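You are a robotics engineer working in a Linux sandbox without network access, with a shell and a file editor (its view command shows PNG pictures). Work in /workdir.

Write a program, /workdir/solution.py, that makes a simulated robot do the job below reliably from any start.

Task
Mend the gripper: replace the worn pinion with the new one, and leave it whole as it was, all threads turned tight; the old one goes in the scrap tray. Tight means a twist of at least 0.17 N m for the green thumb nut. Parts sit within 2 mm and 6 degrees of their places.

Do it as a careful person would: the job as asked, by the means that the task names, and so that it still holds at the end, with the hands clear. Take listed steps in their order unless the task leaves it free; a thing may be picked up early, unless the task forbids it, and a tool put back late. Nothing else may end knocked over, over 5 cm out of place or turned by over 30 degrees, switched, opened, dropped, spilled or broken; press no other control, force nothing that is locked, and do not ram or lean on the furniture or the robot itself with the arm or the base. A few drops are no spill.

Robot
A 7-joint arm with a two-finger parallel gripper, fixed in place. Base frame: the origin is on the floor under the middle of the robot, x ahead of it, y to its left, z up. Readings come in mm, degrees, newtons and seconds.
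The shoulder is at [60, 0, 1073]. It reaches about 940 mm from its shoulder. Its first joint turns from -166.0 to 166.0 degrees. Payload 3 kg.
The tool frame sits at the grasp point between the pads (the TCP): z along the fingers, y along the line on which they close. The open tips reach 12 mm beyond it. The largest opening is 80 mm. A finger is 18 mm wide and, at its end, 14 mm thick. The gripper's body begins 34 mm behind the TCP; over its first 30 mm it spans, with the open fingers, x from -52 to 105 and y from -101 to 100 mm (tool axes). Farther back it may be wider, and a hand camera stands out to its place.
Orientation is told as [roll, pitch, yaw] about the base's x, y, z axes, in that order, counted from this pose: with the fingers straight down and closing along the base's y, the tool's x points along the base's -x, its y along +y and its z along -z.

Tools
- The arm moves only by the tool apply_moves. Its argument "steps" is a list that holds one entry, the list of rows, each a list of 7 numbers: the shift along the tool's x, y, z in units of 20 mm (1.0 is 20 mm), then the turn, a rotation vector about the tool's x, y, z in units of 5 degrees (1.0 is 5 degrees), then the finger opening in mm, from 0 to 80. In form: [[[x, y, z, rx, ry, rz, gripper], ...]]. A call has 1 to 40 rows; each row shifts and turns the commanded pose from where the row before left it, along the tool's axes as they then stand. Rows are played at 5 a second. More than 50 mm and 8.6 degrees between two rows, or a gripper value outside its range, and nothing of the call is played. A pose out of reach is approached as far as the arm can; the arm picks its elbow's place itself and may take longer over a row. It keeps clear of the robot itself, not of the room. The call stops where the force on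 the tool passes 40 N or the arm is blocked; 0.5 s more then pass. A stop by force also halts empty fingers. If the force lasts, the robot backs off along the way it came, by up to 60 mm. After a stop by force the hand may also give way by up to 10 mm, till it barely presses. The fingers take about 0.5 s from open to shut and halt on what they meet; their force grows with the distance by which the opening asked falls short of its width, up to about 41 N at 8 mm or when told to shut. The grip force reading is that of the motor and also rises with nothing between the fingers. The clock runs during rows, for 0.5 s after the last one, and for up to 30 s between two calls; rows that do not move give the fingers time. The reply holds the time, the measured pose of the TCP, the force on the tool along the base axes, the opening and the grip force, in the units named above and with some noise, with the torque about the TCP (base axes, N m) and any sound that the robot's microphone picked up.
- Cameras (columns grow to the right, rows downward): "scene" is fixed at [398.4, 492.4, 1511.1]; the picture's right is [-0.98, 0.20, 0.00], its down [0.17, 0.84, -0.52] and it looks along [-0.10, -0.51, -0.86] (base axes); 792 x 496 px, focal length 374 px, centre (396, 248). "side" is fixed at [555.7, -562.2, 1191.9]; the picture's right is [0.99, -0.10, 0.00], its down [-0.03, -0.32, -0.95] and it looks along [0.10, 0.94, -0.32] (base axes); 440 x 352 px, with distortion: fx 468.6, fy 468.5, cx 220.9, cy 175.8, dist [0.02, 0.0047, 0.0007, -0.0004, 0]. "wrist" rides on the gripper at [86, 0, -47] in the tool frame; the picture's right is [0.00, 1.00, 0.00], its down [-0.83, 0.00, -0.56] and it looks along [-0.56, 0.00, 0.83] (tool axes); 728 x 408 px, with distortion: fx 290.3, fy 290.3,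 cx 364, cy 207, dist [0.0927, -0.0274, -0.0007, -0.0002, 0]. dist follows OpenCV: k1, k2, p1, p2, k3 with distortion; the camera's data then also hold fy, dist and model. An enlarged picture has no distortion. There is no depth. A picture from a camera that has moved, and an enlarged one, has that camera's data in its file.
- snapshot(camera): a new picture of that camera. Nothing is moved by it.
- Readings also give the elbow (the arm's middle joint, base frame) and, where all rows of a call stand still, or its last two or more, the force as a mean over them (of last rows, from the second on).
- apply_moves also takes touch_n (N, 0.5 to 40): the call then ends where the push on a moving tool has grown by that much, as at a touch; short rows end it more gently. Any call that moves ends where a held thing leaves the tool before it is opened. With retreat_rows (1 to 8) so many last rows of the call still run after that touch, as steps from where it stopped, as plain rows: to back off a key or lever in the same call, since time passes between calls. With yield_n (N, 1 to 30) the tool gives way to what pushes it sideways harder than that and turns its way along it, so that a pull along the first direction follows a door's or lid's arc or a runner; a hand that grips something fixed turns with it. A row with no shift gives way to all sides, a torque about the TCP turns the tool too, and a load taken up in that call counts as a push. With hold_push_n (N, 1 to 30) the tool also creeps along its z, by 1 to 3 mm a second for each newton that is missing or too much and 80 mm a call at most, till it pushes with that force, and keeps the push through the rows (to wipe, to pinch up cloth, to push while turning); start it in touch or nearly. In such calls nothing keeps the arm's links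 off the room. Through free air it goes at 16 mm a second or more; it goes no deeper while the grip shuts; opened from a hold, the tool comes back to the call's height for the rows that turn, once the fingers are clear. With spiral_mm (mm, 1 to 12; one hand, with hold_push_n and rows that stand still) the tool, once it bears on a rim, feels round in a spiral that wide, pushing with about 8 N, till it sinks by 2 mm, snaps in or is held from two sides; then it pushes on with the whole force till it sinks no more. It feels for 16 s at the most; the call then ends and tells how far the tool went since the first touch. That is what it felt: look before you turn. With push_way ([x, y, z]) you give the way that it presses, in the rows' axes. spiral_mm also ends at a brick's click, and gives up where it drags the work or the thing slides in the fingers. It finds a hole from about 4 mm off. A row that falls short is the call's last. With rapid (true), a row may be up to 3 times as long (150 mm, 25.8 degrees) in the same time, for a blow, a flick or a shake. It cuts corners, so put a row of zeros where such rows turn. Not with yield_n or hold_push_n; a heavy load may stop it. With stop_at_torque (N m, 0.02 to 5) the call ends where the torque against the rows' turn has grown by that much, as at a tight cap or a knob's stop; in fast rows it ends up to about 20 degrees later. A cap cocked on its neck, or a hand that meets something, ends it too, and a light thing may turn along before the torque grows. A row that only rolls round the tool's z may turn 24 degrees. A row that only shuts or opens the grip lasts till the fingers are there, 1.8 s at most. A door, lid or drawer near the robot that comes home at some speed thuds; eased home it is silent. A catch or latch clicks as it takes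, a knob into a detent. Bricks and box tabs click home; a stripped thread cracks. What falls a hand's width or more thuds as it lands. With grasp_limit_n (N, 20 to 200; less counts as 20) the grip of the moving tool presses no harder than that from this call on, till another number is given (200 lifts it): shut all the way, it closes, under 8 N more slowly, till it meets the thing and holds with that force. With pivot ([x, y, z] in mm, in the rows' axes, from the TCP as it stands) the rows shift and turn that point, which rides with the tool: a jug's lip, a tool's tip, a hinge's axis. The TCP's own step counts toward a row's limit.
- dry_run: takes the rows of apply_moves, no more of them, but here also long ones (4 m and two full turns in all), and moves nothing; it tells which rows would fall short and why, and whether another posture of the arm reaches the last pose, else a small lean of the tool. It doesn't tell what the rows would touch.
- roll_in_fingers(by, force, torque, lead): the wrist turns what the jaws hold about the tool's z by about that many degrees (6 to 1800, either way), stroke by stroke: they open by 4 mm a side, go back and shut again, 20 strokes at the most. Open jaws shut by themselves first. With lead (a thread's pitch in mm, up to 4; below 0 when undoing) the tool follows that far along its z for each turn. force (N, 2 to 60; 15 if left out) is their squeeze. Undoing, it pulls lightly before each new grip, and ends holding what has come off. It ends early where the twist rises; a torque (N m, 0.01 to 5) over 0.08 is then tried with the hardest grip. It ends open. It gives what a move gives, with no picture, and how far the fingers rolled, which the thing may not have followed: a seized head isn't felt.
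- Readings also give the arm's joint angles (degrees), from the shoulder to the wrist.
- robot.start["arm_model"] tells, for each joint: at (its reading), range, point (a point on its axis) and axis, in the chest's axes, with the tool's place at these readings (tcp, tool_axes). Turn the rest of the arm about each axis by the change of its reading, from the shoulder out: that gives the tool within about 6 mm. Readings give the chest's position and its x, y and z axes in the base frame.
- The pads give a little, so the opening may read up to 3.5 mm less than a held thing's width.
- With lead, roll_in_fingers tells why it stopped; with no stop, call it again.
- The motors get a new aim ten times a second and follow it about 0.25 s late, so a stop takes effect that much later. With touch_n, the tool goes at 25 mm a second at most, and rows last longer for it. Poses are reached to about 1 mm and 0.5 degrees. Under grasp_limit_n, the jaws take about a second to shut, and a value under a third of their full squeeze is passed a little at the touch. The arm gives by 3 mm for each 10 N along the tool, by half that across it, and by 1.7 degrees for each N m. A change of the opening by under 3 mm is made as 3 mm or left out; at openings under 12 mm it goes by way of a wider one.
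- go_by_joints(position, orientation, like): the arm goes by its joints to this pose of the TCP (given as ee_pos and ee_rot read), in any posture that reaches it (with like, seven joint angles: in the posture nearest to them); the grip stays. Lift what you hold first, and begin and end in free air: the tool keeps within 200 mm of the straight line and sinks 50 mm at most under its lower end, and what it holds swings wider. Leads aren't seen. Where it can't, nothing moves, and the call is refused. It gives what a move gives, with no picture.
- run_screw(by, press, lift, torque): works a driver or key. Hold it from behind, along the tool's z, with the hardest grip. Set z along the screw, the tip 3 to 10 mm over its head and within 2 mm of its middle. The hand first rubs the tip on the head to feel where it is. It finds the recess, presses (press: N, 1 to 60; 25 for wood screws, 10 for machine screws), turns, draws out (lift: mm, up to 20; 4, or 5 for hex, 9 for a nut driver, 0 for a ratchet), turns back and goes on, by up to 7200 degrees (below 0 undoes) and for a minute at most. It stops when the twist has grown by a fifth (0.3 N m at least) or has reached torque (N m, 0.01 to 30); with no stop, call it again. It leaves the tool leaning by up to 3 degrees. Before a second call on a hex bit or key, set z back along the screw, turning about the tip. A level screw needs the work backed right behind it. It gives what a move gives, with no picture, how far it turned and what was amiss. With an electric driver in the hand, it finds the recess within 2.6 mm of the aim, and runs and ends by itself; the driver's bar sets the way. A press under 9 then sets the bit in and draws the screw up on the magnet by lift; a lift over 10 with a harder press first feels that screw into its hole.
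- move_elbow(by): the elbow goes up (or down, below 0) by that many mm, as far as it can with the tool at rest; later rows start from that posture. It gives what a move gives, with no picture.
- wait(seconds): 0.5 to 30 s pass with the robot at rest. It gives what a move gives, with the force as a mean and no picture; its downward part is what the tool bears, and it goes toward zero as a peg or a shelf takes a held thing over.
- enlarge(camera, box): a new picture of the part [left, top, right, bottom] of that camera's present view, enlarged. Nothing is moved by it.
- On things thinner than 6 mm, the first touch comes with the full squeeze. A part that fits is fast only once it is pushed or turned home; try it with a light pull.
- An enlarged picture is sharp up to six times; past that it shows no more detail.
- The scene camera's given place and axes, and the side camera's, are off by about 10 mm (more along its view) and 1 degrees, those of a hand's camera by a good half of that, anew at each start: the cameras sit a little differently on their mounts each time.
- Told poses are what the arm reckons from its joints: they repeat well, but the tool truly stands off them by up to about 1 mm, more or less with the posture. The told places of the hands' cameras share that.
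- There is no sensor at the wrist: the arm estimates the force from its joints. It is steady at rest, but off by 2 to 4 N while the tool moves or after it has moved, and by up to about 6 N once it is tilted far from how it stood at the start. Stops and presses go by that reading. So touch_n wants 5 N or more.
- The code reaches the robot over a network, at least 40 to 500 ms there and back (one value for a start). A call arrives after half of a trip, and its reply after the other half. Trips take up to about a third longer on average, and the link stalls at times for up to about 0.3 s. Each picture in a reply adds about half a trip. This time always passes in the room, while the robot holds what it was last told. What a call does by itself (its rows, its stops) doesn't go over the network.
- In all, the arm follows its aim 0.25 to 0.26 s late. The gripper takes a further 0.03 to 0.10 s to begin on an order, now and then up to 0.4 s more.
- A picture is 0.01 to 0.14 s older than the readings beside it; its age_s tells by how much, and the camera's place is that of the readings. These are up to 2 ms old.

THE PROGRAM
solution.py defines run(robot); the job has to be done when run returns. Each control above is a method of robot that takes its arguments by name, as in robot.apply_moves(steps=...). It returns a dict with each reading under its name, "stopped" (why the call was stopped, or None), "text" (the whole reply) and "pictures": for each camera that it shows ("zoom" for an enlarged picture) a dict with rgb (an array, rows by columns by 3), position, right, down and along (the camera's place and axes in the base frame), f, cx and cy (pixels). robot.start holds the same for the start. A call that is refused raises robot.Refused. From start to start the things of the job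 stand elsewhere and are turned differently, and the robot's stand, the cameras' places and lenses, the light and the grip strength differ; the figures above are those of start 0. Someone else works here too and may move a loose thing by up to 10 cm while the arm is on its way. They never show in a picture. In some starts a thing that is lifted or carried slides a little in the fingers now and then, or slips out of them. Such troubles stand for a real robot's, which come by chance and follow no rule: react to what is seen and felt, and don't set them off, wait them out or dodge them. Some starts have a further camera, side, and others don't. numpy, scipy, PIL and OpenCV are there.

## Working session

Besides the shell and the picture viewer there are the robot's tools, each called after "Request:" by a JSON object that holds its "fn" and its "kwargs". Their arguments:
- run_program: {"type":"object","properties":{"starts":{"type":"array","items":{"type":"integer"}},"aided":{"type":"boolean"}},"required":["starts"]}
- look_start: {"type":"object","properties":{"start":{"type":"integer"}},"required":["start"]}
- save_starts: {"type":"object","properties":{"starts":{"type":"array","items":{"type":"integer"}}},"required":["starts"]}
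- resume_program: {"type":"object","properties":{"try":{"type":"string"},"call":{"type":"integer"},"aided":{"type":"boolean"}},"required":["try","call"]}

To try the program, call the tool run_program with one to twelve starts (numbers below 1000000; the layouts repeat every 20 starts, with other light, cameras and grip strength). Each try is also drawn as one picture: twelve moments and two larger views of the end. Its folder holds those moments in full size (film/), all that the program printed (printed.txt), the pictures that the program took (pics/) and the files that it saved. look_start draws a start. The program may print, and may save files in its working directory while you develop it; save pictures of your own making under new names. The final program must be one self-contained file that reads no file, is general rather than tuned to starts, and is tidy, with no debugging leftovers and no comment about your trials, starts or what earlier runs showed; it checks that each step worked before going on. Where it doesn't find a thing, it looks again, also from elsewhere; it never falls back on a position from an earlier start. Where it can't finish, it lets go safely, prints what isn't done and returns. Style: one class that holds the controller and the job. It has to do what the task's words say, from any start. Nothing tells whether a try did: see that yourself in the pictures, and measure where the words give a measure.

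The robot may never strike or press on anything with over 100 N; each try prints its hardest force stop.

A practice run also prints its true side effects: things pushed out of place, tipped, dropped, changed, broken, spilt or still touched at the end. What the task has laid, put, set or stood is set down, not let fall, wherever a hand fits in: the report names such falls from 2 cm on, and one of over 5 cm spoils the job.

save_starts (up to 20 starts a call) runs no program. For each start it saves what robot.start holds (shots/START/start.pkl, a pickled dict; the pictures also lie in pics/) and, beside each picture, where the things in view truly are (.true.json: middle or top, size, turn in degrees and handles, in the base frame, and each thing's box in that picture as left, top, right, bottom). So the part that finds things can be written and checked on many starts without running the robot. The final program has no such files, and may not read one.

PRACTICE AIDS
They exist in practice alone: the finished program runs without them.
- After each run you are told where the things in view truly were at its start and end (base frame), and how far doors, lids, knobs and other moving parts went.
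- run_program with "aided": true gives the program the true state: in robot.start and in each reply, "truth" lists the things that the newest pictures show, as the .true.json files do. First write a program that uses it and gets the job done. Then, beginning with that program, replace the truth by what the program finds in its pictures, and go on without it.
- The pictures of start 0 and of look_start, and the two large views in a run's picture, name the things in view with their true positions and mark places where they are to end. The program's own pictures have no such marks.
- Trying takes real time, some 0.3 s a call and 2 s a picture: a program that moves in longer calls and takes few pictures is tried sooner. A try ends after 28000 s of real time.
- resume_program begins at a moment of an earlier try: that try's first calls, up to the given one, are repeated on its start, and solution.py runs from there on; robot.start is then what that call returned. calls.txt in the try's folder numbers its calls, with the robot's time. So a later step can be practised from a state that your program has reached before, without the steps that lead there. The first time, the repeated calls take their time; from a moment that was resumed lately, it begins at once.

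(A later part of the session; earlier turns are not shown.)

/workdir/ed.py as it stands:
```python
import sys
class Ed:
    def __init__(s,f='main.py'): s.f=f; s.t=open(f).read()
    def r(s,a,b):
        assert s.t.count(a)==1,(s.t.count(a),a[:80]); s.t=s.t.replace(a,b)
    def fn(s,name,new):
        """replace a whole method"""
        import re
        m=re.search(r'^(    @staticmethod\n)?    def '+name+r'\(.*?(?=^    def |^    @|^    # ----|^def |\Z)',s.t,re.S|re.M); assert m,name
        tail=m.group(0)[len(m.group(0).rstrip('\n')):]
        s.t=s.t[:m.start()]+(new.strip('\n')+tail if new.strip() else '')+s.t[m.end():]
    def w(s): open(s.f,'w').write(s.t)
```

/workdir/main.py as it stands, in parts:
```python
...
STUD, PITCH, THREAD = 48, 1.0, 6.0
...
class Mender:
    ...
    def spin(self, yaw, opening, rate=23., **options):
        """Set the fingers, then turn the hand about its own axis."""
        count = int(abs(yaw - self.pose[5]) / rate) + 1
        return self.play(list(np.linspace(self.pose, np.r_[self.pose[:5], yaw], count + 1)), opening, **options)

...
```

```bash
cd /workdir; python3 - <<'E'
from ed import Ed
e=Ed()
e.r("""            self.spin(end, 0)
            z, place""","""            self.spin(end, 0, NUT_RATE)
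            z, place""")
e.r("""                self.spin(end, 0)
            self.grip""","""                self.spin(end, 0, NUT_RATE)
            self.grip""")
e.r("""STUD, PITCH, THREAD = 48, 1.0, 6.0
""","""STUD, PITCH, THREAD = 48, 1.0, 6.0
NUT_RATE = 12                   # turn for each row with the fingers shut on a nut
""")
e.w()
E
diff old/main_v11.py main.py; cp main.py old/main_v12.py; cp main.py solution.py; python3 -c "import ast;ast.parse(open('solution.py').read())"; sed -n 376,875p main.py
```

```text
29a30
> NUT_RATE = 12                   # turn for each row with the fingers shut on a nut
1120c1121
<             self.spin(end, 0)
---
>             self.spin(end, 0, NUT_RATE)
1197c1198
<                 self.spin(end, 0)
---
>                 self.spin(end, 0, NUT_RATE)

    @staticmethod
    def told_axes(picture):
        return Rotation.from_matrix([picture[k] for k in ('right', 'down', 'along')]).as_matrix()

    def aim(self, view):
        """Set the view's camera from the told one and the measured error of its mount."""
        view.position = view.told_position + self.mount[:3] @ view.told_axes
        view.axes = Rotation.from_rotvec(self.mount[3:], degrees=True).as_matrix().T @ view.told_axes
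        return view

    def look(self, target=None, radius=None):
        """A picture of the hand camera without distortion: all that it sees, or a ball round target."""
        if target is None:
            picture = self.robot.snapshot(camera='wrist')['pictures']['wrist']
        else:
            axes, lens = tool_axes(self.pose), self.lens
            eye = self.aim(Record(told_position=self.pose[:3] + axes @ self.eye, told_axes=self.eye_axes @ axes.T))
            ray = eye.axes @ (target - eye.position)
            slope = ray[:2] / ray[2]
            middle = slope * (1 + lens['dist'][0] * slope @ slope) * lens['f'] + [lens['cx'], lens['cy']]
            size = np.array(lens['rgb'].shape[1::-1])
            half = size * np.clip(radius * lens['f'] / ray[2] * np.sqrt(1 + slope @ slope) / size[1], 1 / 12, .49)
            middle = np.clip(middle, half, size - half)
            box = [int(edge) for edge in (*(middle - half), *(middle + half))]
            picture = self.robot.enlarge(camera='wrist', box=box)['pictures']['zoom']
        rgb, focal, centre = picture['rgb'], picture['f'], np.array([picture['cx'], picture['cy']]) - .5
        filled = np.ones(rgb.shape[:2])
        if picture.get('dist') is not None:
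            matrix = np.array([[focal, 0, centre[0]], [0, focal, centre[1]], [0, 0, 1]])
            rgb, filled = (cv2.undistort(image, matrix, np.array(picture['dist'], float)) for image in (rgb, filled))
        axes = self.told_axes(picture)
        position, tool = np.array(picture['position']), axes.T @ self.eye_axes
        return self.aim(Record(rgb=rgb, blank=filled < .99, focal=focal, centre=centre, told_position=position,
                               told_axes=axes, tool=tool, tcp=position - tool @ self.eye,
                               opening=self.reply['grip_width']))

    @staticmethod
    def project(view, points):
        rays = (points - view.position) @ view.axes.T
        return rays[..., :2] / np.maximum(rays[..., 2:], 1) * view.focal + view.centre

    @staticmethod
    def ray(view, pixel):
        way = (pixel - view.centre) / view.focal @ view.axes[:2] + view.axes[2]
        return way / np.linalg.norm(way, axis=-1, keepdims=True)

    def sample(self, view, image, points):
        pixels = np.float32(self.project(view, points))
        return cv2.remap(np.float32(image), pixels, None, cv2.INTER_LINEAR)

    def covered(self, view, solids):
        """The pixels that show any of these convex solids."""
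        return paint(view.rgb.shape, [self.project(view, solid) for solid in solids
                                      if ((solid - view.position) @ view.axes[2] > 5).all()])

    @staticmethod
    def finger_solids(view, grown):
        return [corners(box, grown) @ view.tool.T + view.tcp for box in fingers(view.opening)]

    def unhidden(self, view):
        """The pixels that show neither the unit nor the fingers nor what they hold."""
        solids = self.finger_solids(view, 3) + self.solids(part for part in self.parts if part.mounted)
        if self.held:
            solids.append((self.held.cloud @ self.held.hand_axes.T + self.held.hand_place) @ view.tool.T + view.tcp)
        return cv2.dilate(np.uint8(self.covered(view, solids) | view.blank), np.ones((5, 5))) == 0

    @staticmethod
    def tint(view):
        """Redness, blueness and lightness of each pixel, as logarithms."""
        red, green, blue = cv2.split(np.log(cv2.GaussianBlur(np.float32(view.rgb), (0, 0), .8) + 6))
        return np.dstack([red - green, blue - green, (red + green + blue) / 3])

    def mask(self, view, colour):
        """The pixels of a colour. All but green are judged against the table's colour."""
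        if colour == 'green':
            red, green, blue = cv2.split(cv2.GaussianBlur(np.float32(view.rgb), (0, 0), .8))
            return green - 1.1 * np.maximum(red, blue) > 5
        red, blue, light = cv2.split(self.tint(view) - self.table_colour)
        red[(view.rgb[..., 0] > 240) & (red < 0)] = 0       # glare cuts off red first, then green
        blue[view.rgb[..., 1] > 245] -= .1
        shade = np.minimum(light, 0)
        return {'table': (abs(red + .03 * shade) < .1) & (blue < .13) & (blue > .55 * shade - .3) & (light > -1.4),
                'white': (abs(red + .08) < .2) & (blue > .15) & (light > -.9),
                'black': (abs(red) < .35) & ((light < -1.45) | (light < -.7) & (blue > .45 * light + .4)),
                'brass': (red > 0) & (red < .4) & (blue < .55 * shade - .45),
                'brown': (red > .15) & (red < .6) & (blue > -1.3) & (light < -.5),
                'red': (red > .8) & (blue > -1.)}[colour]

    def edges(self, view, part, place, axes):
        """Samples of the edges that the part shows in this view: those of its face, and its outline."""
        solids, samples = [solid @ axes.T + place for solid in part.solids], [part.face]
        bare = ~self.covered(view, solids + self.finger_solids(view, 1))
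        for solid, placed in zip(part.solids, solids):
            order = cv2.convexHull(np.float32(self.project(view, placed)), None, True, False)[:, 0]
            line = solid[np.r_[order, order[0]]]
            run = np.r_[0, np.cumsum(np.linalg.norm(np.diff(line, axis=0), axis=1))]
            marks = np.arange(0, run[-1], np.sqrt(part.radius) / 2.5)
            rim = outline(np.transpose([np.interp(marks, run, values) for values in line.T]),
                          (view.position - place) @ axes)
            samples.append(rim[self.sample(view, bare, (rim[None, :, :3] - rim[:, 3:]) @ axes.T + place)[0] > .9])
        return np.vstack(samples)

    def match(self, view, part, place, axes, freedoms, band=1.):
        """Move a part's edges to where the picture shows them. Returns place, axes and a score.

        freedoms lists (shift, turn, count): a step for each mm of band, and how many of them to try
        each way. The search is repeated with ever narrower bands.
        """
        steps = np.array([np.r_[shift, spin] for shift, spin, _ in freedoms])
        counts = [count for *_, count in freedoms]
        image = np.sqrt(np.float32(view.rgb) + 4)
        scale = view.focal / ((place - view.position) @ view.axes[2])
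        while band > .03:
            edges, width = self.edges(view, part, place, axes), max(band, .15, .9 / scale)
            smooth = cv2.GaussianBlur(image, (0, 0), max(.6, .45 * width * scale))
            moves = band * np.array(list(product(*(range(-n, n + 1) for n in counts)))) @ steps
            places = place + moves[:, :3]
            turns = Rotation.from_rotvec(moves[:, 3:], degrees=True).as_matrix() @ axes
            outside, inside, deeper = (
                self.sample(view, smooth, (edges[:, :3] + k * width * edges[:, 3:]) @ turns.transpose(0, 2, 1)
                            + places[:, None]) for k in (-1, 1, 3))
            across, within = (np.tanh(np.linalg.norm(d, axis=-1) / 2) for d in (outside - inside, inside - deeper))
            scores = (across - within / 2).mean(1)
            best = scores.argmax()
            place, axes, band, counts = places[best], turns[best], band / 2, [2] * len(counts)
        return place, axes, scores[best]

    @staticmethod
    def shifts(ways, count):
        return [(way, 0 * Z, count) for way in ways]

    @staticmethod
    def twist(part, axis, degrees, band=1.):
        """The freedom of a part to turn about this axis by so much each way; a round one needs none."""
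        step = np.degrees(1 / part.radius)
        return [(0 * Z, axis * step, int(min(degrees, part.period / 2) / step / band) + 1)] if part.period else []

    def shows(self, view, part, place, axes):
        """The share of the part's pixels that have its colour."""
        pixels = self.covered(view, [solid @ axes.T + place for solid in part.solids])
        return (self.mask(view, part.colour) & pixels).sum() / max(pixels.sum(), 1)

    # ---- Finding the unit

    def green_spots(self, view):
        """Middle and radius of each green spot that lies whole in the picture."""
        _, _, stats, middles = cv2.connectedComponentsWithStats(np.uint8(self.mask(view, 'green')))
        size = np.array(view.rgb.shape[1::-1])
        return [(middle, np.sqrt(stat[4] / np.pi)) for stat, middle in zip(stats[1:], middles[1:])
                if stat[4] > 25 and (stat[:2] > 1).all() and (stat[:2] + stat[2:4] < size - 1).all()]

    def nut_pair(self, views):
        """Two green things of a nut's size that stand level and as far apart as the studs, or None."""
        sights = [[(view, self.ray(view, middle), radius) for middle, radius in self.green_spots(view)]
                  for view in views]
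        things = []
        for these, those in combinations(sights, 2):
            for pair in product(these, those):
                (first, one, _), (second, other, _) = pair
                if one @ other > .99:
                    continue
                ranges = np.linalg.lstsq(np.c_[one, -other], second.position - first.position, rcond=None)[0]
                ends = first.position + ranges[0] * one, second.position + ranges[1] * other
                radii = np.array([radius * r * (way @ view.axes[2]) ** 1.5 / view.focal
                                  for (view, way, radius), r in zip(pair, ranges)])
                miss = np.linalg.norm(ends[0] - ends[1])
                if miss < 12 and (abs(radii - 12.5) < 4).all():
                    things.append((np.mean(ends, 0), miss / 3 + abs(radii - 12.5).sum()))
        best, lowest_cost = None, np.inf
        for (one, flaw), (other, more) in combinations(things, 2):
            errors = abs(np.linalg.norm(one - other) - 2 * STUD), abs(one[2] - other[2])
            if max(errors) < 9 and sum(errors) + flaw + more < lowest_cost:
                best, lowest_cost = (one, other), sum(errors) + flaw + more
        return best

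    def set_frame(self, top, yaw):
        """Place the unit by the point between the tops of its nuts."""
        outward = heading(top - SHOULDER)
        self.yaw = outward + wrap(yaw - outward, 180)
        self.origin, self.axes = top - self.nuts[0].seat[2] * Z, turn(self.yaw)
        for part in self.parts:
            if part.mounted:
                part.place, part.axes = self.world(part.seat), self.axes

    def over(self, local, yaw=0., lean=0.):
        return np.r_[self.world(local), 0, lean, self.yaw + yaw]

    def find_unit(self):
        """Look round from high up till the nuts are seen from two places, then from over them."""
        level, first = SHOULDER[2] + 60, heading(self.pose[:3] - SHOULDER)
        self.move(at_height(self.pose, level), 80)
        views = []
        for radius, aside in product((430, 540), (0, 20, -20, 40, -40, 60, -60, 80, -80)):
            if abs(first + aside) > 75:
                continue
            self.move(np.r_[at_height(SHOULDER + turn(first + aside) @ X * radius, level), 0, -8, first + aside])
            views.append(self.look())
            pair = self.nut_pair(views)
            if pair is None:
                continue
            self.set_frame(np.mean(pair, 0) + 4 * Z, heading(pair[1] - pair[0]))
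            self.take_overviews()
            closer = self.nut_pair(self.overviews)
            if closer is not None:
                self.set_frame(np.mean(closer, 0) + 4 * Z, heading(closer[1] - closer[0]))
                return
            views = []
            self.move(at_height(self.pose, level))
        raise RuntimeError('the gripper to be mended was not found')

    def take_overviews(self):
        self.overviews = []
        for x, y, lean in ((0, -170, 0), (-130, 0, 12), (0, 170, 0)):
            for pose in self.within_reach(self.over([x, y, 370], lean=lean)):
                self.travel(pose, None if self.held else 80)
                self.overviews.append(self.look())
                self.square_arm()

    def adjust(self, sightings, heights_known):
        """Fit the camera's mount and the unit's place to where the nuts were seen."""
        top = self.world(self.nuts[0].seat * Z)

        def errors(guess):
            self.mount = guess[:6]
            self.set_frame(guess[6:9], guess[9])
            misses = [(self.project(self.aim(s.view), self.world(s.local)) - s.pixel) * s.mm for s in sightings]
            return np.r_[np.ravel(misses), guess[:3] * .02, guess[3:6] * .3, (guess[8] - top[2]) * 20 * heights_known]
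        fit = least_squares(errors, np.r_[self.mount, top, self.yaw], loss='soft_l1', f_scale=.4)
        return np.median(abs(errors(fit.x)[:2 * len(sightings)]))

    def calibrate(self):
        """Measure the camera's mount and the unit's place: by sight from all round, the height by touch."""
        sightings = []
        for yaw, ahead, aside, z in ((0, 10, 80, 230), (0, 10, -80, 230), (0, 0, 0, 185), (-60, 20, 0, 195),
                                     (40, 30, 0, 270), (90, 30, 70, 215), (90, 30, -70, 215), (150, 10, 0, 215),
                                     (90, 20, 0, 180)):
            poses = self.within_reach(self.over(turn(yaw) @ [ahead, aside, z], yaw))
            if not poses:
                continue
            self.travel(poses[0])
            view = self.look(self.world([0, 0, 105]), 75)
            spots = self.green_spots(view)
            for nut in self.nuts:
                local = nut.seat - 4.5 * Z
                mm = (self.world(local) - view.position) @ view.axes[2] / view.focal
                near = [middle for middle, radius in spots if 9 < radius * mm < 19
                        and np.linalg.norm(middle - self.project(view, self.world(local))) * mm < 35]
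                if len(near) == 1:
                    sightings.append(Record(view=view, nut=nut, local=local, pixel=near[0], mm=mm))
        if len(sightings) < 8:
            raise RuntimeError('the nuts were not seen well enough')
        self.adjust(sightings, False)
        top = self.world(self.bridge.seat)[2] + TIP
        self.travel(self.over(self.bridge.seat + (TIP + 35) * Z, 90), 0)
        if self.feel(top - 20, 1.5, 6):
            raise RuntimeError('the bridge was not felt where it was seen')
        self.origin[2] += self.measured()[2] - top
        self.move(at_height(self.pose, self.pose[2] + 30))
        for _ in range(2):
            self.adjust(sightings, True)
            for s in sightings:
                place, _, s.score = self.match(s.view, s.nut, s.nut.place, self.axes, self.shifts([X, Y], 4))
                s.local, s.pixel = s.nut.seat, self.project(s.view, place)
        sightings = [s for s in sightings if s.score > .3]
        if len(sightings) < 8 or self.adjust(sightings, True) > .6:
            raise RuntimeError('the sightings of the nuts do not agree')

    # ---- Finding what is on the table

    def chart(self):
        """Map the bare table, the tray and what else stands about, from the overviews."""
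        places = self.map_places(0)
        views = [self.aim(view) for view in self.overviews]
        if self.table_colour is None:
            round_unit = self.world(np.vstack([circle(radius, 90) for radius in range(90, 200, 10)]))
            before = round_unit[self.local(round_unit)[:, 0] < 40][None]
            self.table_colour = np.median(np.hstack([self.sample(v, self.tint(v), before) for v in views])[0], 0)
        free, lit, seen = np.zeros((3, CELLS, CELLS), bool)
        for view in views:
            unhidden = self.unhidden(view)
            bare = unhidden & self.mask(view, 'table')
            free |= self.sample(view, bare, places) > .5
            lit |= self.sample(view, bare & (self.tint(view)[..., 2] > self.table_colour[2] - .7), places) > .5
            seen |= self.sample(view, unhidden & (cv2.dilate(np.uint8(self.mask(view, 'red')), np.ones((7, 7))) == 0),
                                places) > .9
        free, lit = (self.largest(cv2.morphologyEx(np.uint8(c), cv2.MORPH_OPEN, np.ones((3, 3)))) for c in (free, lit))
        top = self.footprint(places[lit])
        self.free, self.table = free & top, self.depth(top) > 12
        beside_unit = self.footprint(self.world(corners((-70, 70, -80, 80, 0, 0))))
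        blocked = seen & ~free & ~beside_unit & np.logical_or.accumulate(free)
        self.blocked = cv2.morphologyEx(np.uint8(blocked), cv2.MORPH_OPEN, np.ones((4, 4))) > 0
        self.find_tray(views)
        for part in self.parts:
            if part.place is not None:
                self.note(part, part.place, part.axes)

    @staticmethod
    def largest(cells):
        count, labels, stats, _ = cv2.connectedComponentsWithStats(np.uint8(cells), connectivity=4)
        return labels == 1 + stats[1:, 4].argmax() if count > 1 else labels > 0

    @staticmethod
    def depth(cells):
        """How far each of these cells is from the nearest other one."""
        return cv2.distanceTransform(np.uint8(cells), cv2.DIST_L2, 5) * CELL

    def find_tray(self, views):
        """The tray covers the cells that look red both at its rim and at its foot."""
        red = np.zeros((CELLS, CELLS), bool)
        for view in views:
            mask = self.mask(view, 'red')
            red |= np.all([self.sample(view, mask, self.map_places(z)) > .5 for z in (4, TRAY_HEIGHT)], 0)
        red = self.largest(red & (self.depth(~self.free) < 60))
        if red.sum() * CELL ** 2 < 2000:
            return False
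        self.tray = self.footprint(self.map_places(0)[red])
        return True

    def floor(self, place):
        return self.origin[2] + TRAY_FLOOR * self.tray[self.cell(place)]

    def note(self, part, place, axes):
        """Enter a part on the map."""
        part.place, part.axes = place, axes
        self.blocked &= cv2.dilate(np.uint8(self.footprint(part.cloud @ axes.T + place)), np.ones((13, 13))) == 0

    def patches(self, view, part):
        """The pixels of the part's colour that have the table behind them."""
        rays = self.ray(view, np.indices(view.rgb.shape[1::-1]).T)
        ground = view.position + rays * (self.origin[2] - view.position[2]) / np.minimum(rays[..., 2:], -.01)
        return self.mask(view, part.colour) & self.table[self.cell(ground)]

    def candidates(self, part, least=.6):
        """Places on the table where the overviews show a patch of the part's colour and size."""
        places, votes = self.map_places(part.height / 2), np.zeros((CELLS, CELLS), np.float32)
        reach = np.hypot(*np.mgrid[-45:46, -45:46]) * CELL
        core, ring = reach < min(part.radius, 12) - 2, abs(reach - part.radius - 16) < 4
        for view in self.overviews:
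            patches = self.sample(view, self.patches(view, part) & self.unhidden(view), places)
            votes += np.maximum(cv2.filter2D(patches, -1, core / core.sum() - 2 * ring / ring.sum()), 0)
        votes *= (1 - cv2.filter2D(np.float32(self.blocked | ~self.table), -1, ring / ring.sum())) ** 2
        votes *= self.depth(~(self.free | self.tray)) < 35
        away = np.linalg.norm(places - self.origin, axis=-1)
        votes *= np.clip(2.2 - away / 250, .3, 1) * (away > part.radius + 45)
        found = []
        while votes.max() > least and len(found) < 4:
            place = places[np.unravel_index(votes.argmax(), votes.shape)]
            votes[np.linalg.norm(places - place, axis=-1) < part.radius + 14] = 0
            if not any(other is not part and other.place is not None and other.colour == part.colour
                       and np.linalg.norm((other.place - place)[:2]) < 12 for other in self.parts):
                found.append(place)
        return found

    def look_down(self, target, radius, distance, without=None, yaw=None, slant=14):
        """Look at a place from about this slant and yaw, as far as reach and surroundings allow."""
        opening = self.opening if self.held else 50
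        relief, body, options = self.relief(without) + self.origin[2], self.body(opening), []
        rim = circle(min(radius, 16), 8, 1) + target
        for way, (lean, more), farther in product(self.yaws(target), ((0, 0), (0, 10), (20, -14), (-15, 16)),
                                                  (0, 40, 90)):
            eye = target + (distance + farther) * turn(way, -slant - more) @ Z
            sight = np.linspace(rim, eye[None].repeat(8, 0), 40)[3:]
            hidden = (relief[self.cell(sight)] > sight[..., 2]).any(0).mean()
            off = abs(way - self.pose[5]) / 8 if yaw is None else abs(wrap(way - yaw)) / 2
            options.append(Record(cost=more + 2 * abs(lean) + farther / 2 + off + 200 * hidden, body=body,
                                  pose=np.r_[eye - turn(way, lean) @ FINGERS_DOWN @ self.eye, 0, lean, way]))
        best = self.best_option(options, self.heights(), MARGINS[-1])
        if best is None:
            return None
        self.travel(best.pose, opening)
        return self.look(target, radius)

    def shows_hub(self, view, place, axes):
        """Whether a nut shows the ring of its hub where it should have a plain face."""
        rings = np.array([circle(radius, 48) for radius in np.arange(5.5, 10.3, .5)]) @ axes.T + place
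        light = self.sample(view, np.log(cv2.GaussianBlur(np.float32(view.rgb[..., 1]), (0, 0), 1.2) + 6), rings)
        return np.median(abs(np.diff(light, axis=0)).max(0)) > .055

    def inspect(self, part, place, axes):
        """Whether a close look finds the part upright near this place; if so, it is noted."""
        across = heading(axes[:, 1]) if part is self.bridge else None
        view = self.look_down(place, part.radius + 20, 135 + part.radius, part, across)
        if view is None:
            return False
        freedoms = self.shifts([X, Y], 6) + self.twist(part, Z, 15, 1.5)
        place, axes, score = self.match(view, part, place, axes, freedoms, 1.5)
        if (score < .25 or self.shows(view, part, place, axes) < .5
                or part in self.nuts and self.shows_hub(view, place, axes)):
            return False
        self.note(part, place, axes)
        return True

    def evidence(self, view, part, target):
        """A coarse picture of how much each pixel speaks for the part, or against it."""
        twins = [solid @ other.axes.T + other.place for other in self.parts for solid in other.solids
                 if other is not part and other.place is not None and other.colour == part.colour]
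        votes = np.select([self.patches(view, part), self.mask(view, part.colour)], [1, -.3], -1)
        votes *= np.where(self.unhidden(view), 1, .5)
        votes[self.covered(view, twins + self.finger_solids(view, 1))] = -.2
        shrink = min((target - view.position) @ view.axes[2] / view.focal * 7 / np.sqrt(part.radius), 1)
        votes = cv2.resize(np.float32(votes), None, fx=shrink, fy=shrink, interpolation=cv2.INTER_AREA)
        return Record(votes=votes - .5 * cv2.GaussianBlur(votes, (0, 0), 8), position=view.position, axes=view.axes,
                      focal=view.focal * shrink, centre=(view.centre + .5) * shrink - .5)

    def overlap(self, sight, solids):
        """The sum of the votes under these solids."""
        hulls = [self.project(sight, solid) for solid in solids]
        low = np.maximum(np.vstack(hulls).min(0), 0).astype(int)
        high = np.maximum(np.vstack(hulls).max(0) + 2, 0).astype(int)
        votes = sight.votes[low[1]:high[1], low[0]:high[0]]
        return votes[paint(votes.shape, [hull - low for hull in hulls])].sum() if votes.size else 0.

    def fit_shape(self, sights, part, middle, seed):
        """Place and axes of the part near this middle that suit this evidence best: upright with seed 0, upside
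        down with seed 1, else in any attitude.
        """
        on_unit = self.local(middle)[2] > 50
        ground = cv2.erode(np.minimum(self.relief(part), 58) * ~self.blocked, np.ones((5, 5))) * on_unit
        corner_points = np.vstack(part.solids)

        def placed(guess):
            axes = Rotation.from_euler('ZYZ', guess[3:], degrees=True).as_matrix()
            return middle + guess[:3] + axes[:, 2] * part.height / 2, axes

        def misfit(guess):
            place, axes = placed(guess)
            solids = [solid @ axes.T + place for solid in part.solids]
            points = corner_points @ axes.T + place
            gap = (points[:, 2] - ground[self.cell(points)] - self.floor(middle)).min()
            return (100 * max(-gap - .5, 0) + 15 * np.clip(gap - 1, 0, 12) * (not on_unit)
                    - np.mean([self.overlap(sight, solids) for sight in sights]))
        reach, tilts = 4 + part.radius / 2, ((1, 2), (178, 179), (-10, 190))[min(seed, 2)]
        fit = differential_evolution(misfit, [(-reach, reach)] * 3 + [(-200, 200), tilts, (-100, 100)],
                                     strategy='randtobest1bin', maxiter=120, recombination=.9, seed=seed, polish=False)
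        return placed(fit.x)

    def right_way_up(self, view, part, place, axes):
        """Settle what outlines leave open: which way up a nut lies. The collar is the same either way."""
        if part is self.collar or part in self.nuts and abs(axes[2, 2]) > .8:
            down, up = sorted([(place, axes), (place - 8.7 * axes[:, 2], axes @ turn(0, 180))],
                              key=lambda way: way[1][2, 2])
            place, axes = down if part in self.nuts and self.shows_hub(view, *up) else up
        return place, max(axes, axes @ turn(180), key=lambda way: way[:, 0] @ part.axes[:, 0])

    def likeness(self, views, part, place, axes):
        """How well the part's edges show in these views; zero if its colour doesn't."""
        if np.median([self.shows(view, part, place, axes) for view in views]) < .55:
            return 0.
        return np.mean([self.match(view, part, place, axes, self.shifts(view.axes[:2], 1))[2] for view in views])

    def survey(self, part, target, spread):
        """Look from several sides for the part, in any attitude and within spread mm of the target.

        Returns whether it was found; if so, it is noted.
        """
        outward, radius = heading(target - SHOULDER), spread + part.radius
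        views = [self.look_down(target, radius, 125 + radius, part, outward + aside, slant)
                 for aside, slant in ((0, 14), (-90, 36), (0, 36), (90, 36), (180, 36))]
        views = [view for view in views if view is not None]
        sights = [self.evidence(view, part, target) for view in views]
        grid = lattice(at_height(target - spread, self.origin[2] + 4), at_height(target + spread, target[2] + 25), 3)
        grid = grid.reshape(len(grid), -1, 3)
        votes = sum(self.sample(sight, cv2.GaussianBlur(sight.votes, (0, 0), 6), grid) for sight in sights)
        if len(views) < 3 or votes.max() < 0:
            return False
        middle = grid[np.unravel_index(votes.argmax(), votes.shape)]
        if spread > 2 * part.radius + 20:
            return self.survey(part, middle, 20)
        middle = at_height(self.fit_shape(sights, part, middle, 0)[0], middle[2])
        seeds, least, sure = (8, .35, .45) if part is self.bridge else (5, .2, .35)
        fits = []
        for seed in range(seeds):
            place, axes = self.right_way_up(views[0], part, *self.fit_shape(sights, part, middle, seed))
            as_fitted = seed > 1 or abs(tilt(axes) - 180 * seed) < 5
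            fits.append((self.likeness(views, part, place, axes) * as_fitted, place, axes))
            score, place, axes = max(fits, key=lambda fit: fit[0])
            if seed and score > sure:
                break
        if score > least:
            self.note(part, place, axes)
            top = self.floor(place) + part.height
            if tilt(axes) < 15 and abs(place[2] - top) < 3:
                self.inspect(part, at_height(place, top), turn(heading(axes[:, 0])))
        return score > least

    def locate(self, part):
        """Find a loose part: where it was last, else anywhere on the table, else on or close by the unit."""
        if part.place is not None and (self.survey(part, part.place - part.axes[:, 2] * part.height / 2, 40)
                                       if tilt(part.axes) else self.inspect(part, part.place, part.axes)):
            return
        for least in (.6, .3):
            part.place = None
            self.take_overviews()
            self.chart()
            if any(self.survey(part, place, 20) for place in self.candidates(part, least)):
                return
            if self.survey(part, self.world(80 * Z), 90):
                return
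        raise RuntimeError('it was not found')
```

Request:
{"fn": "run_program", "kwargs": {"starts": [4010,4011,4012,4013,4014,4015,4016,4017,4018,4019,4020,4021], "aided": false}}

```text
start 4010: the program ran to its end; ended at 954 s after 401 calls; force stops 0; side effects: none; picture: runs/045_start4010/film.png
truly, at the start (base frame, mm): gripper jaw middle [681.0, 327.0, 811.0], turned -45.0 degrees; gripper jaw middle [655.0, 331.0, 811.0], turned 135.0 degrees; pinion middle [523.0, 354.0, 731.0], turned 58.0 degrees; gripper bridge middle [668.0, 329.0, 810.0], turned -45.0 degrees; green thumb nut middle [634.0, 295.0, 822.0], turned -45.0 degrees; green thumb nut middle [702.0, 363.0, 822.0], turned -45.0 degrees; worn pinion middle [668.0, 329.0, 789.0], turned -45.0 degrees; scrap top [653.0, 211.0, 724.0], turned -52.0 degrees; scrap tray middle [653.0, 211.0, 734.0], turned -52.0 degrees
truly, at the end (base frame, mm): gripper jaw middle [681.0, 327.0, 811.0], turned -45.0 degrees; gripper jaw middle [655.0, 331.0, 811.0], turned 135.0 degrees; pinion middle [668.0, 329.0, 789.0], turned -173.0 degrees; gripper bridge middle [669.0, 329.0, 810.0], turned -45.0 degrees; green thumb nut middle [634.0, 295.0, 822.0], turned -3.0 degrees; green thumb nut middle [702.0, 363.0, 822.0], turned 50.0 degrees; worn pinion middle [655.0, 212.0, 735.0], turned -121.0 degrees; scrap top [653.0, 211.0, 724.0], turned -52.0 degrees; scrap tray middle [653.0, 211.0, 734.0], turned -52.0 degrees; gripper leaflet middle [879.0, 493.0, 853.0], turned -28.0 degrees
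The gripper is mended.

start 4011: the program ran to its end; ended at 827 s after 387 calls; force stops 0; side effects: none; picture: runs/045_start4011/film.png
truly, at the start (base frame, mm): gripper jaw middle [613.0, -251.0, 811.0], turned -90.0 degrees; gripper jaw middle [597.0, -229.0, 811.0], turned 90.0 degrees; pinion middle [592.0, -364.0, 731.0], turned -17.0 degrees; gripper bridge middle [605.0, -240.0, 810.0], turned -90.0 degrees; green thumb nut middle [557.0, -240.0, 822.0], turned -90.0 degrees; green thumb nut middle [653.0, -240.0, 822.0], turned -90.0 degrees; worn pinion middle [605.0, -240.0, 789.0], turned -90.0 degrees; scrap top [625.0, -460.0, 724.0], turned -90.0 degrees; USB cable connector middle [357.0, -582.0, 723.0], turned -180.0 degrees
truly, at the end (base frame, mm): gripper jaw middle [613.0, -251.0, 811.0], turned -90.0 degrees; gripper jaw middle [597.0, -229.0, 811.0], turned 90.0 degrees; pinion middle [605.0, -240.0, 789.0], turned 38.0 degrees; gripper bridge middle [605.0, -241.0, 810.0], turned -90.0 degrees; green thumb nut middle [557.0, -240.0, 822.0], turned -64.0 degrees; green thumb nut middle [653.0, -240.0, 822.0], turned 82.0 degrees; worn pinion middle [628.0, -465.0, 735.0], turned -153.0 degrees; scrap top [625.0, -460.0, 724.0], turned -90.0 degrees; gripper leaflet middle [874.0, -164.0, 853.0], turned -89.0 degrees; scrap tray middle [625.0, -460.0, 734.0], turned -90.0 degrees
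The gripper is mended.

start 4012: the program ran to its end; ended at 754 s after 365 calls; force stops 0; side effects: none; picture: runs/045_start4012/film.png
truly, at the start (base frame, mm): gripper jaw middle [611.0, 397.0, 811.0], turned -45.0 degrees; gripper jaw middle [584.0, 402.0, 811.0], turned 135.0 degrees; pinion middle [482.0, 447.0, 731.0], turned -83.0 degrees; gripper bridge middle [598.0, 400.0, 810.0], turned -45.0 degrees; green thumb nut middle [564.0, 366.0, 822.0], turned -45.0 degrees; green thumb nut middle [631.0, 433.0, 822.0], turned -45.0 degrees; worn pinion middle [598.0, 400.0, 789.0], turned -45.0 degrees; scrap top [539.0, 313.0, 724.0], turned -38.0 degrees; USB cable connector middle [664.0, -18.0, 723.0], turned -135.0 degrees; USB cable connector middle [740.0, -10.0, 723.0], turned 45.0 degrees; USB cable middle [743.0, -21.0, 722.0]
truly, at the end (base frame, mm): gripper jaw middle [611.0, 397.0, 811.0], turned -45.0 degrees; gripper jaw middle [584.0, 402.0, 811.0], turned 135.0 degrees; pinion middle [598.0, 399.0, 789.0], turned 32.0 degrees; gripper bridge middle [598.0, 399.0, 810.0], turned -45.0 degrees; green thumb nut middle [564.0, 366.0, 822.0], turned 94.0 degrees; green thumb nut middle [631.0, 433.0, 822.0], turned 160.0 degrees; worn pinion middle [529.0, 318.0, 735.0], turned -113.0 degrees; scrap tray middle [539.0, 313.0, 734.0], turned -38.0 degrees; gripper leaflet middle [873.0, 514.0, 853.0], turned -31.0 degrees
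The gripper is mended.

start 4013: the program ran to its end; ended at 756 s after 385 calls; force stops 0; side effects: none; picture: runs/045_start4013/film.png
truly, at the start (base frame, mm): gripper jaw middle [646.0, 362.0, 811.0], turned -45.0 degrees; gripper jaw middle [620.0, 366.0, 811.0], turned 135.0 degrees; pinion middle [536.0, 390.0, 731.0], turned -163.0 degrees; brass collar middle [633.0, 364.0, 804.0], turned -45.0 degrees; gripper bridge middle [633.0, 364.0, 810.0], turned -45.0 degrees; green thumb nut middle [599.0, 330.0, 822.0], turned -45.0 degrees; green thumb nut middle [667.0, 398.0, 822.0], turned -45.0 degrees; worn pinion middle [633.0, 364.0, 789.0], turned -45.0 degrees; scrap top [803.0, 223.0, 724.0], turned -45.0 degrees; USB cable connector middle [699.0, -53.0, 723.0], turned -135.0 degrees; USB cable connector middle [775.0, -46.0, 723.0], turned 45.0 degrees; USB cable middle [778.0, -56.0, 722.0]
truly, at the end (base frame, mm): gripper jaw middle [646.0, 362.0, 811.0], turned -45.0 degrees; gripper jaw middle [620.0, 366.0, 811.0], turned 135.0 degrees; pinion middle [633.0, 364.0, 789.0], turned -174.0 degrees; brass collar middle [512.0, 142.0, 724.0], turned -105.0 degrees; gripper bridge middle [668.0, 144.0, 740.0], turned -47.0 degrees; green thumb nut middle [588.0, 246.0, 726.0], turned -114.0 degrees; green thumb nut middle [519.0, 471.0, 726.0], turned 155.0 degrees; worn pinion middle [808.0, 221.0, 735.0], turned -107.0 degrees; scrap top [803.0, 223.0, 724.0], turned -45.0 degrees; gripper leaflet middle [721.0, 566.0, 853.0], turned -42.0 degrees; scrap tray middle [803.0, 223.0, 734.0], turned -45.0 degrees
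Trouble with the new pinion: it slipped out of the fingers.
Trouble with the collar: it slipped out of the fingers.
Trouble with the collar: it was not found.
Trouble with the collar: it was not found.
Trouble with the collar: it was not found.
Stopped: the troubles with the collar did not end. Not done: fit the collar, fit the bridge, fit the near nut, fit the far nut, check the jaws.

start 4014: the program ran to its end; ended at 873 s after 356 calls; force stops 0; side effects: none; picture: runs/045_start4014/film.png
truly, at the start (base frame, mm): gripper jaw middle [646.0, 362.0, 811.0], turned -45.0 degrees; gripper jaw middle [620.0, 366.0, 811.0], turned 135.0 degrees; pinion middle [512.0, 305.0, 731.0], turned 157.0 degrees; brass collar middle [633.0, 364.0, 804.0], turned -45.0 degrees; gripper bridge middle [633.0, 364.0, 810.0], turned -45.0 degrees; green thumb nut middle [599.0, 330.0, 822.0], turned -45.0 degrees; green thumb nut middle [667.0, 398.0, 822.0], turned -45.0 degrees; worn pinion middle [633.0, 364.0, 789.0], turned -45.0 degrees; scrap top [803.0, 223.0, 724.0], turned -45.0 degrees
truly, at the end (base frame, mm): gripper jaw middle [646.0, 362.0, 811.0], turned -45.0 degrees; gripper jaw middle [620.0, 366.0, 811.0], turned 135.0 degrees; pinion middle [633.0, 364.0, 789.0], turned -123.0 degrees; gripper bridge middle [633.0, 364.0, 810.0], turned -45.0 degrees; green thumb nut middle [599.0, 330.0, 822.0], turned 31.0 degrees; green thumb nut middle [667.0, 398.0, 822.0], turned 171.0 degrees; worn pinion middle [806.0, 221.0, 735.0], turned -107.0 degrees; scrap top [803.0, 223.0, 724.0], turned -45.0 degrees; gripper leaflet middle [830.0, 489.0, 853.0], turned -33.0 degrees; scrap tray middle [803.0, 223.0, 734.0], turned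 -45.0 degrees
The gripper is mended.

start 4015: the program ran to its end; ended at 785 s after 350 calls; force stops 0; side effects: none; picture: runs/045_start4015/film.png
truly, at the start (base frame, mm): gripper jaw middle [575.0, 291.0, 811.0], turned -45.0 degrees; gripper jaw middle [549.0, 296.0, 811.0], turned 135.0 degrees; pinion middle [455.0, 176.0, 731.0], turned 8.0 degrees; brass collar middle [562.0, 294.0, 804.0], turned -45.0 degrees; gripper bridge middle [562.0, 294.0, 810.0], turned -45.0 degrees; green thumb nut middle [528.0, 260.0, 822.0], turned -45.0 degrees; green thumb nut middle [596.0, 328.0, 822.0], turned -45.0 degrees; worn pinion middle [562.0, 294.0, 789.0], turned -45.0 degrees; scrap top [651.0, 350.0, 724.0], turned 149.0 degrees
truly, at the end (base frame, mm): gripper jaw middle [575.0, 291.0, 811.0], turned -45.0 degrees; gripper jaw middle [549.0, 296.0, 811.0], turned 135.0 degrees; pinion middle [562.0, 293.0, 789.0], turned 110.0 degrees; brass collar middle [562.0, 293.0, 804.0], turned -43.0 degrees; gripper bridge middle [563.0, 294.0, 810.0], turned -45.0 degrees; green thumb nut middle [528.0, 260.0, 822.0], turned -20.0 degrees; green thumb nut middle [596.0, 328.0, 822.0], turned -17.0 degrees; worn pinion middle [666.0, 343.0, 735.0], turned -110.0 degrees; scrap top [651.0, 350.0, 724.0], turned 149.0 degrees; scrap tray middle [651.0, 350.0, 734.0], turned 149.0 degrees; gripper leaflet middle [698.0, 549.0, 853.0], turned -48.0 degrees
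The gripper is mended.

start 4016: the program ran to its end; ended at 60 s after 39 calls; force stops 0; side effects: none; picture: runs/045_start4016/film.png
truly, at the start (base frame, mm): gripper jaw middle [575.0, 291.0, 811.0], turned -45.0 degrees; gripper jaw middle [549.0, 296.0, 811.0], turned 135.0 degrees; pinion middle [479.0, 323.0, 731.0], turned -115.0 degrees; brass collar middle [562.0, 293.0, 804.0], turned -45.0 degrees; gripper bridge middle [562.0, 293.0, 810.0], turned -45.0 degrees; green thumb nut middle [528.0, 260.0, 822.0], turned -45.0 degrees; green thumb nut middle [596.0, 327.0, 822.0], turned -45.0 degrees; worn pinion middle [562.0, 293.0, 789.0], turned -45.0 degrees; scrap top [732.0, 152.0, 724.0], turned -45.0 degrees; USB cable connector middle [629.0, -124.0, 723.0], turned -135.0 degrees
truly, at the end (base frame, mm): gripper jaw middle [575.0, 291.0, 811.0], turned -45.0 degrees; gripper jaw middle [549.0, 296.0, 811.0], turned 135.0 degrees; pinion middle [479.0, 323.0, 731.0], turned -115.0 degrees; brass collar middle [562.0, 293.0, 804.0], turned -45.0 degrees; gripper bridge middle [562.0, 293.0, 810.0], turned -45.0 degrees; green thumb nut middle [528.0, 260.0, 822.0], turned -45.0 degrees; green thumb nut middle [596.0, 327.0, 822.0], turned -45.0 degrees; worn pinion middle [562.0, 293.0, 789.0], turned -45.0 degrees; scrap top [732.0, 152.0, 724.0], turned -45.0 degrees; gripper leaflet middle [733.0, 535.0, 853.0], turned -44.0 degrees; scrap tray middle [732.0, 152.0, 734.0], turned -45.0 degrees
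Stopped: the bridge was not felt where it was seen. Not done: remove the near nut, remove the far nut, remove the bridge, remove the collar, remove the worn pinion, fit the new pinion, fit the collar, fit the bridge, fit the near nut, fit the far nut, check the jaws.

start 4017: the program ran to its end; ended at 755 s after 355 calls; force stops 0; side effects: none; picture: runs/045_start4017/film.png
truly, at the start (base frame, mm): gripper jaw middle [717.0, 362.0, 811.0], turned -45.0 degrees; gripper jaw middle [690.0, 367.0, 811.0], turned 135.0 degrees; pinion middle [698.0, 218.0, 731.0], turned -86.0 degrees; brass collar middle [704.0, 364.0, 804.0], turned -45.0 degrees; gripper bridge middle [704.0, 364.0, 810.0], turned -45.0 degrees; green thumb nut middle [670.0, 330.0, 822.0], turned -45.0 degrees; green thumb nut middle [737.0, 398.0, 822.0], turned -45.0 degrees; worn pinion middle [704.0, 364.0, 789.0], turned -45.0 degrees; scrap top [873.0, 223.0, 724.0], turned -45.0 degrees; USB cable connector middle [770.0, -53.0, 723.0], turned -135.0 degrees; USB cable connector middle [846.0, -46.0, 723.0], turned 45.0 degrees; USB cable middle [849.0, -56.0, 722.0]
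truly, at the end (base frame, mm): gripper jaw middle [717.0, 362.0, 811.0], turned -45.0 degrees; gripper jaw middle [690.0, 367.0, 811.0], turned 135.0 degrees; pinion middle [703.0, 365.0, 789.0], turned 5.0 degrees; brass collar middle [704.0, 364.0, 804.0], turned -38.0 degrees; gripper bridge middle [704.0, 364.0, 810.0], turned -45.0 degrees; green thumb nut middle [670.0, 330.0, 822.0], turned -6.0 degrees; green thumb nut middle [737.0, 398.0, 822.0], turned -6.0 degrees; worn pinion middle [871.0, 224.0, 735.0], turned -151.0 degrees; scrap top [874.0, 223.0, 724.0], turned -45.0 degrees; gripper leaflet middle [931.0, 512.0, 853.0], turned -64.0 degrees; scrap tray middle [874.0, 223.0, 734.0], turned -45.0 degrees
The gripper is mended.

start 4018: the program ran to its end; ended at 856 s after 422 calls; force stops 0; side effects: none; picture: runs/045_start4018/film.png
truly, at the start (base frame, mm): gripper jaw middle [611.0, 327.0, 811.0], turned -45.0 degrees; gripper jaw middle [584.0, 331.0, 811.0], turned 135.0 degrees; pinion middle [461.0, 441.0, 731.0], turned -93.0 degrees; gripper bridge middle [597.0, 329.0, 810.0], turned -45.0 degrees; green thumb nut middle [564.0, 295.0, 822.0], turned -45.0 degrees; green thumb nut middle [631.0, 363.0, 822.0], turned -45.0 degrees; worn pinion middle [597.0, 329.0, 789.0], turned -45.0 degrees; scrap top [440.0, 279.0, 724.0], turned 17.0 degrees; scrap tray middle [440.0, 279.0, 734.0], turned 17.0 degrees
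truly, at the end (base frame, mm): gripper jaw middle [611.0, 327.0, 811.0], turned -45.0 degrees; gripper jaw middle [584.0, 331.0, 811.0], turned 135.0 degrees; pinion middle [598.0, 329.0, 789.0], turned 32.0 degrees; gripper bridge middle [598.0, 329.0, 810.0], turned -45.0 degrees; green thumb nut middle [564.0, 295.0, 822.0], turned -9.0 degrees; green thumb nut middle [631.0, 363.0, 822.0], turned 6.0 degrees; worn pinion middle [441.0, 280.0, 735.0], turned -40.0 degrees; scrap top [440.0, 279.0, 724.0], turned 17.0 degrees; scrap tray middle [440.0, 279.0, 734.0], turned 17.0 degrees; gripper leaflet middle [845.0, 469.0, 853.0], turned -41.0 degrees
Trouble with the far nut: it slipped out of the fingers.
The gripper is mended.

start 4019: the program ran to its end; ended at 852 s after 350 calls; force stops 0; side effects: none; picture: runs/045_start4019/film.png
truly, at the start (base frame, mm): gripper jaw middle [646.0, 433.0, 811.0], turned -45.0 degrees; gripper jaw middle [620.0, 437.0, 811.0], turned 135.0 degrees; pinion middle [524.0, 626.0, 731.0], turned -91.0 degrees; gripper bridge middle [633.0, 435.0, 810.0], turned -45.0 degrees; green thumb nut middle [599.0, 401.0, 822.0], turned -45.0 degrees; green thumb nut middle [667.0, 469.0, 822.0], turned -45.0 degrees; worn pinion middle [633.0, 435.0, 789.0], turned -45.0 degrees; scrap top [803.0, 294.0, 724.0], turned -45.0 degrees
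truly, at the end (base frame, mm): gripper jaw middle [646.0, 433.0, 811.0], turned -45.0 degrees; gripper jaw middle [620.0, 437.0, 811.0], turned 135.0 degrees; pinion middle [633.0, 435.0, 789.0], turned 57.0 degrees; gripper bridge middle [633.0, 435.0, 810.0], turned -45.0 degrees; green thumb nut middle [599.0, 401.0, 822.0], turned -5.0 degrees; green thumb nut middle [667.0, 469.0, 822.0], turned -9.0 degrees; worn pinion middle [794.0, 305.0, 735.0], turned -53.0 degrees; scrap top [803.0, 294.0, 724.0], turned -45.0 degrees; gripper leaflet middle [877.0, 562.0, 853.0], turned -43.0 degrees; scrap tray middle [803.0, 294.0, 734.0], turned -45.0 degrees
The gripper is mended.

start 4020: the program ran to its end; ended at 759 s after 361 calls; force stops 0; side effects: none; picture: runs/045_start4020/film.png
truly, at the start (base frame, mm): gripper jaw middle [752.0, 327.0, 811.0], turned -45.0 degrees; gripper jaw middle [726.0, 331.0, 811.0], turned 135.0 degrees; pinion middle [619.0, 256.0, 731.0], turned 42.0 degrees; brass collar middle [739.0, 329.0, 804.0], turned -45.0 degrees; gripper bridge middle [739.0, 329.0, 810.0], turned -45.0 degrees; green thumb nut middle [705.0, 295.0, 822.0], turned -45.0 degrees; green thumb nut middle [773.0, 363.0, 822.0], turned -45.0 degrees; worn pinion middle [739.0, 329.0, 789.0], turned -45.0 degrees; scrap top [909.0, 188.0, 724.0], turned -45.0 degrees
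truly, at the end (base frame, mm): gripper jaw middle [752.0, 327.0, 811.0], turned -45.0 degrees; gripper jaw middle [726.0, 331.0, 811.0], turned 135.0 degrees; pinion middle [739.0, 329.0, 789.0], turned 136.0 degrees; gripper bridge middle [739.0, 328.0, 810.0], turned -45.0 degrees; green thumb nut middle [705.0, 295.0, 822.0], turned -1.0 degrees; green thumb nut middle [773.0, 363.0, 822.0], turned -17.0 degrees; worn pinion middle [906.0, 188.0, 735.0], turned -154.0 degrees; scrap top [911.0, 188.0, 724.0], turned -45.0 degrees; gripper leaflet middle [935.0, 566.0, 853.0], turned -61.0 degrees; scrap tray middle [911.0, 188.0, 734.0], turned -45.0 degrees
The gripper is mended.

start 4021: the program ran to its end; ended at 773 s after 360 calls; force stops 0; side effects: none; picture: runs/045_start4021/film.png
truly, at the start (base frame, mm): gripper jaw middle [575.0, 221.0, 811.0], turned -45.0 degrees; gripper jaw middle [549.0, 225.0, 811.0], turned 135.0 degrees; pinion middle [436.0, 186.0, 731.0], turned 126.0 degrees; gripper bridge middle [562.0, 223.0, 810.0], turned -45.0 degrees; green thumb nut middle [528.0, 189.0, 822.0], turned -45.0 degrees; green thumb nut middle [596.0, 257.0, 822.0], turned -45.0 degrees; worn pinion middle [562.0, 223.0, 789.0], turned -45.0 degrees; scrap top [513.0, 98.0, 724.0], turned 95.0 degrees; scrap tray middle [513.0, 98.0, 734.0], turned 95.0 degrees; USB cable connector middle [629.0, -195.0, 723.0], turned -135.0 degrees; USB cable connector middle [704.0, -187.0, 723.0], turned 45.0 degrees
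truly, at the end (base frame, mm): gripper jaw middle [575.0, 221.0, 811.0], turned -45.0 degrees; gripper jaw middle [549.0, 225.0, 811.0], turned 135.0 degrees; pinion middle [562.0, 223.0, 789.0], turned -148.0 degrees; gripper bridge middle [562.0, 222.0, 810.0], turned -45.0 degrees; green thumb nut middle [528.0, 189.0, 822.0], turned 159.0 degrees; green thumb nut middle [596.0, 257.0, 822.0], turned 5.0 degrees; worn pinion middle [515.0, 96.0, 735.0], turned -156.0 degrees; scrap top [513.0, 98.0, 724.0], turned 95.0 degrees; scrap tray middle [513.0, 98.0, 734.0], turned 95.0 degrees; gripper leaflet middle [873.0, 372.0, 853.0], turned -54.0 degrees
The gripper is mended.
```

```bash
cd /workdir; ls runs/045_start4016 runs/045_start4016/pics; cat runs/045_start4016/calls.txt | cut -c1-260
```

```text
runs/045_start4016:
calls.txt
film
film.png
pics
printed.txt
solution.py

runs/045_start4016/pics:
000_scene.json
000_scene.png
000_side.json
000_side.png
000_wrist.json
000_wrist.png
003_wrist.json
003_wrist.png
005_wrist.json
005_wrist.png
008_wrist.json
008_wrist.png
011_wrist.json
011_wrist.png
013_wrist.json
013_wrist.png
016_wrist.json
016_wrist.png
018_wrist.json
018_wrist.png
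020_zoom.json
020_zoom.png
023_zoom.json
023_zoom.png
025_zoom.json
025_zoom.png
028_zoom.json
028_zoom.png
030_zoom.json
030_zoom.png
033_zoom.json
033_zoom.png
035_zoom.json
035_zoom.png
038_zoom.json
038_zoom.png
040_zoom.json
040_zoom.png
1 1.4 s apply_moves
2 2.9 s apply_moves
3 3.0 s snapshot
4 4.9 s apply_moves
5 5.1 s snapshot
6 7.8 s apply_moves
7 8.0 s snapshot
8 11.3 s apply_moves
9 11.5 s snapshot
10 13.9 s apply_moves
11 14.1 s snapshot
12 16.4 s apply_moves
13 16.6 s snapshot
14 19.0 s apply_moves
15 19.1 s snapshot
16 21.4 s apply_moves
17 21.6 s enlarge
18 23.7 s apply_moves
19 23.9 s enlarge
20 25.7 s apply_moves
21 25.9 s enlarge
22 28.6 s apply_moves
23 28.8 s enlarge
24 32.6 s apply_moves
25 32.8 s enlarge
26 35.4 s apply_moves
27 35.6 s enlarge
28 37.5 s apply_moves
29 37.7 s enlarge
30 40.5 s apply_moves
31 40.7 s enlarge
32 43.5 s apply_moves
33 43.6 s enlarge
34 45.2 s apply_moves
35 53.3 s apply_moves
36 54.4 s apply_moves
37 56.5 s apply_moves
38 57.7 s apply_moves
39 59.6 s apply_moves
```

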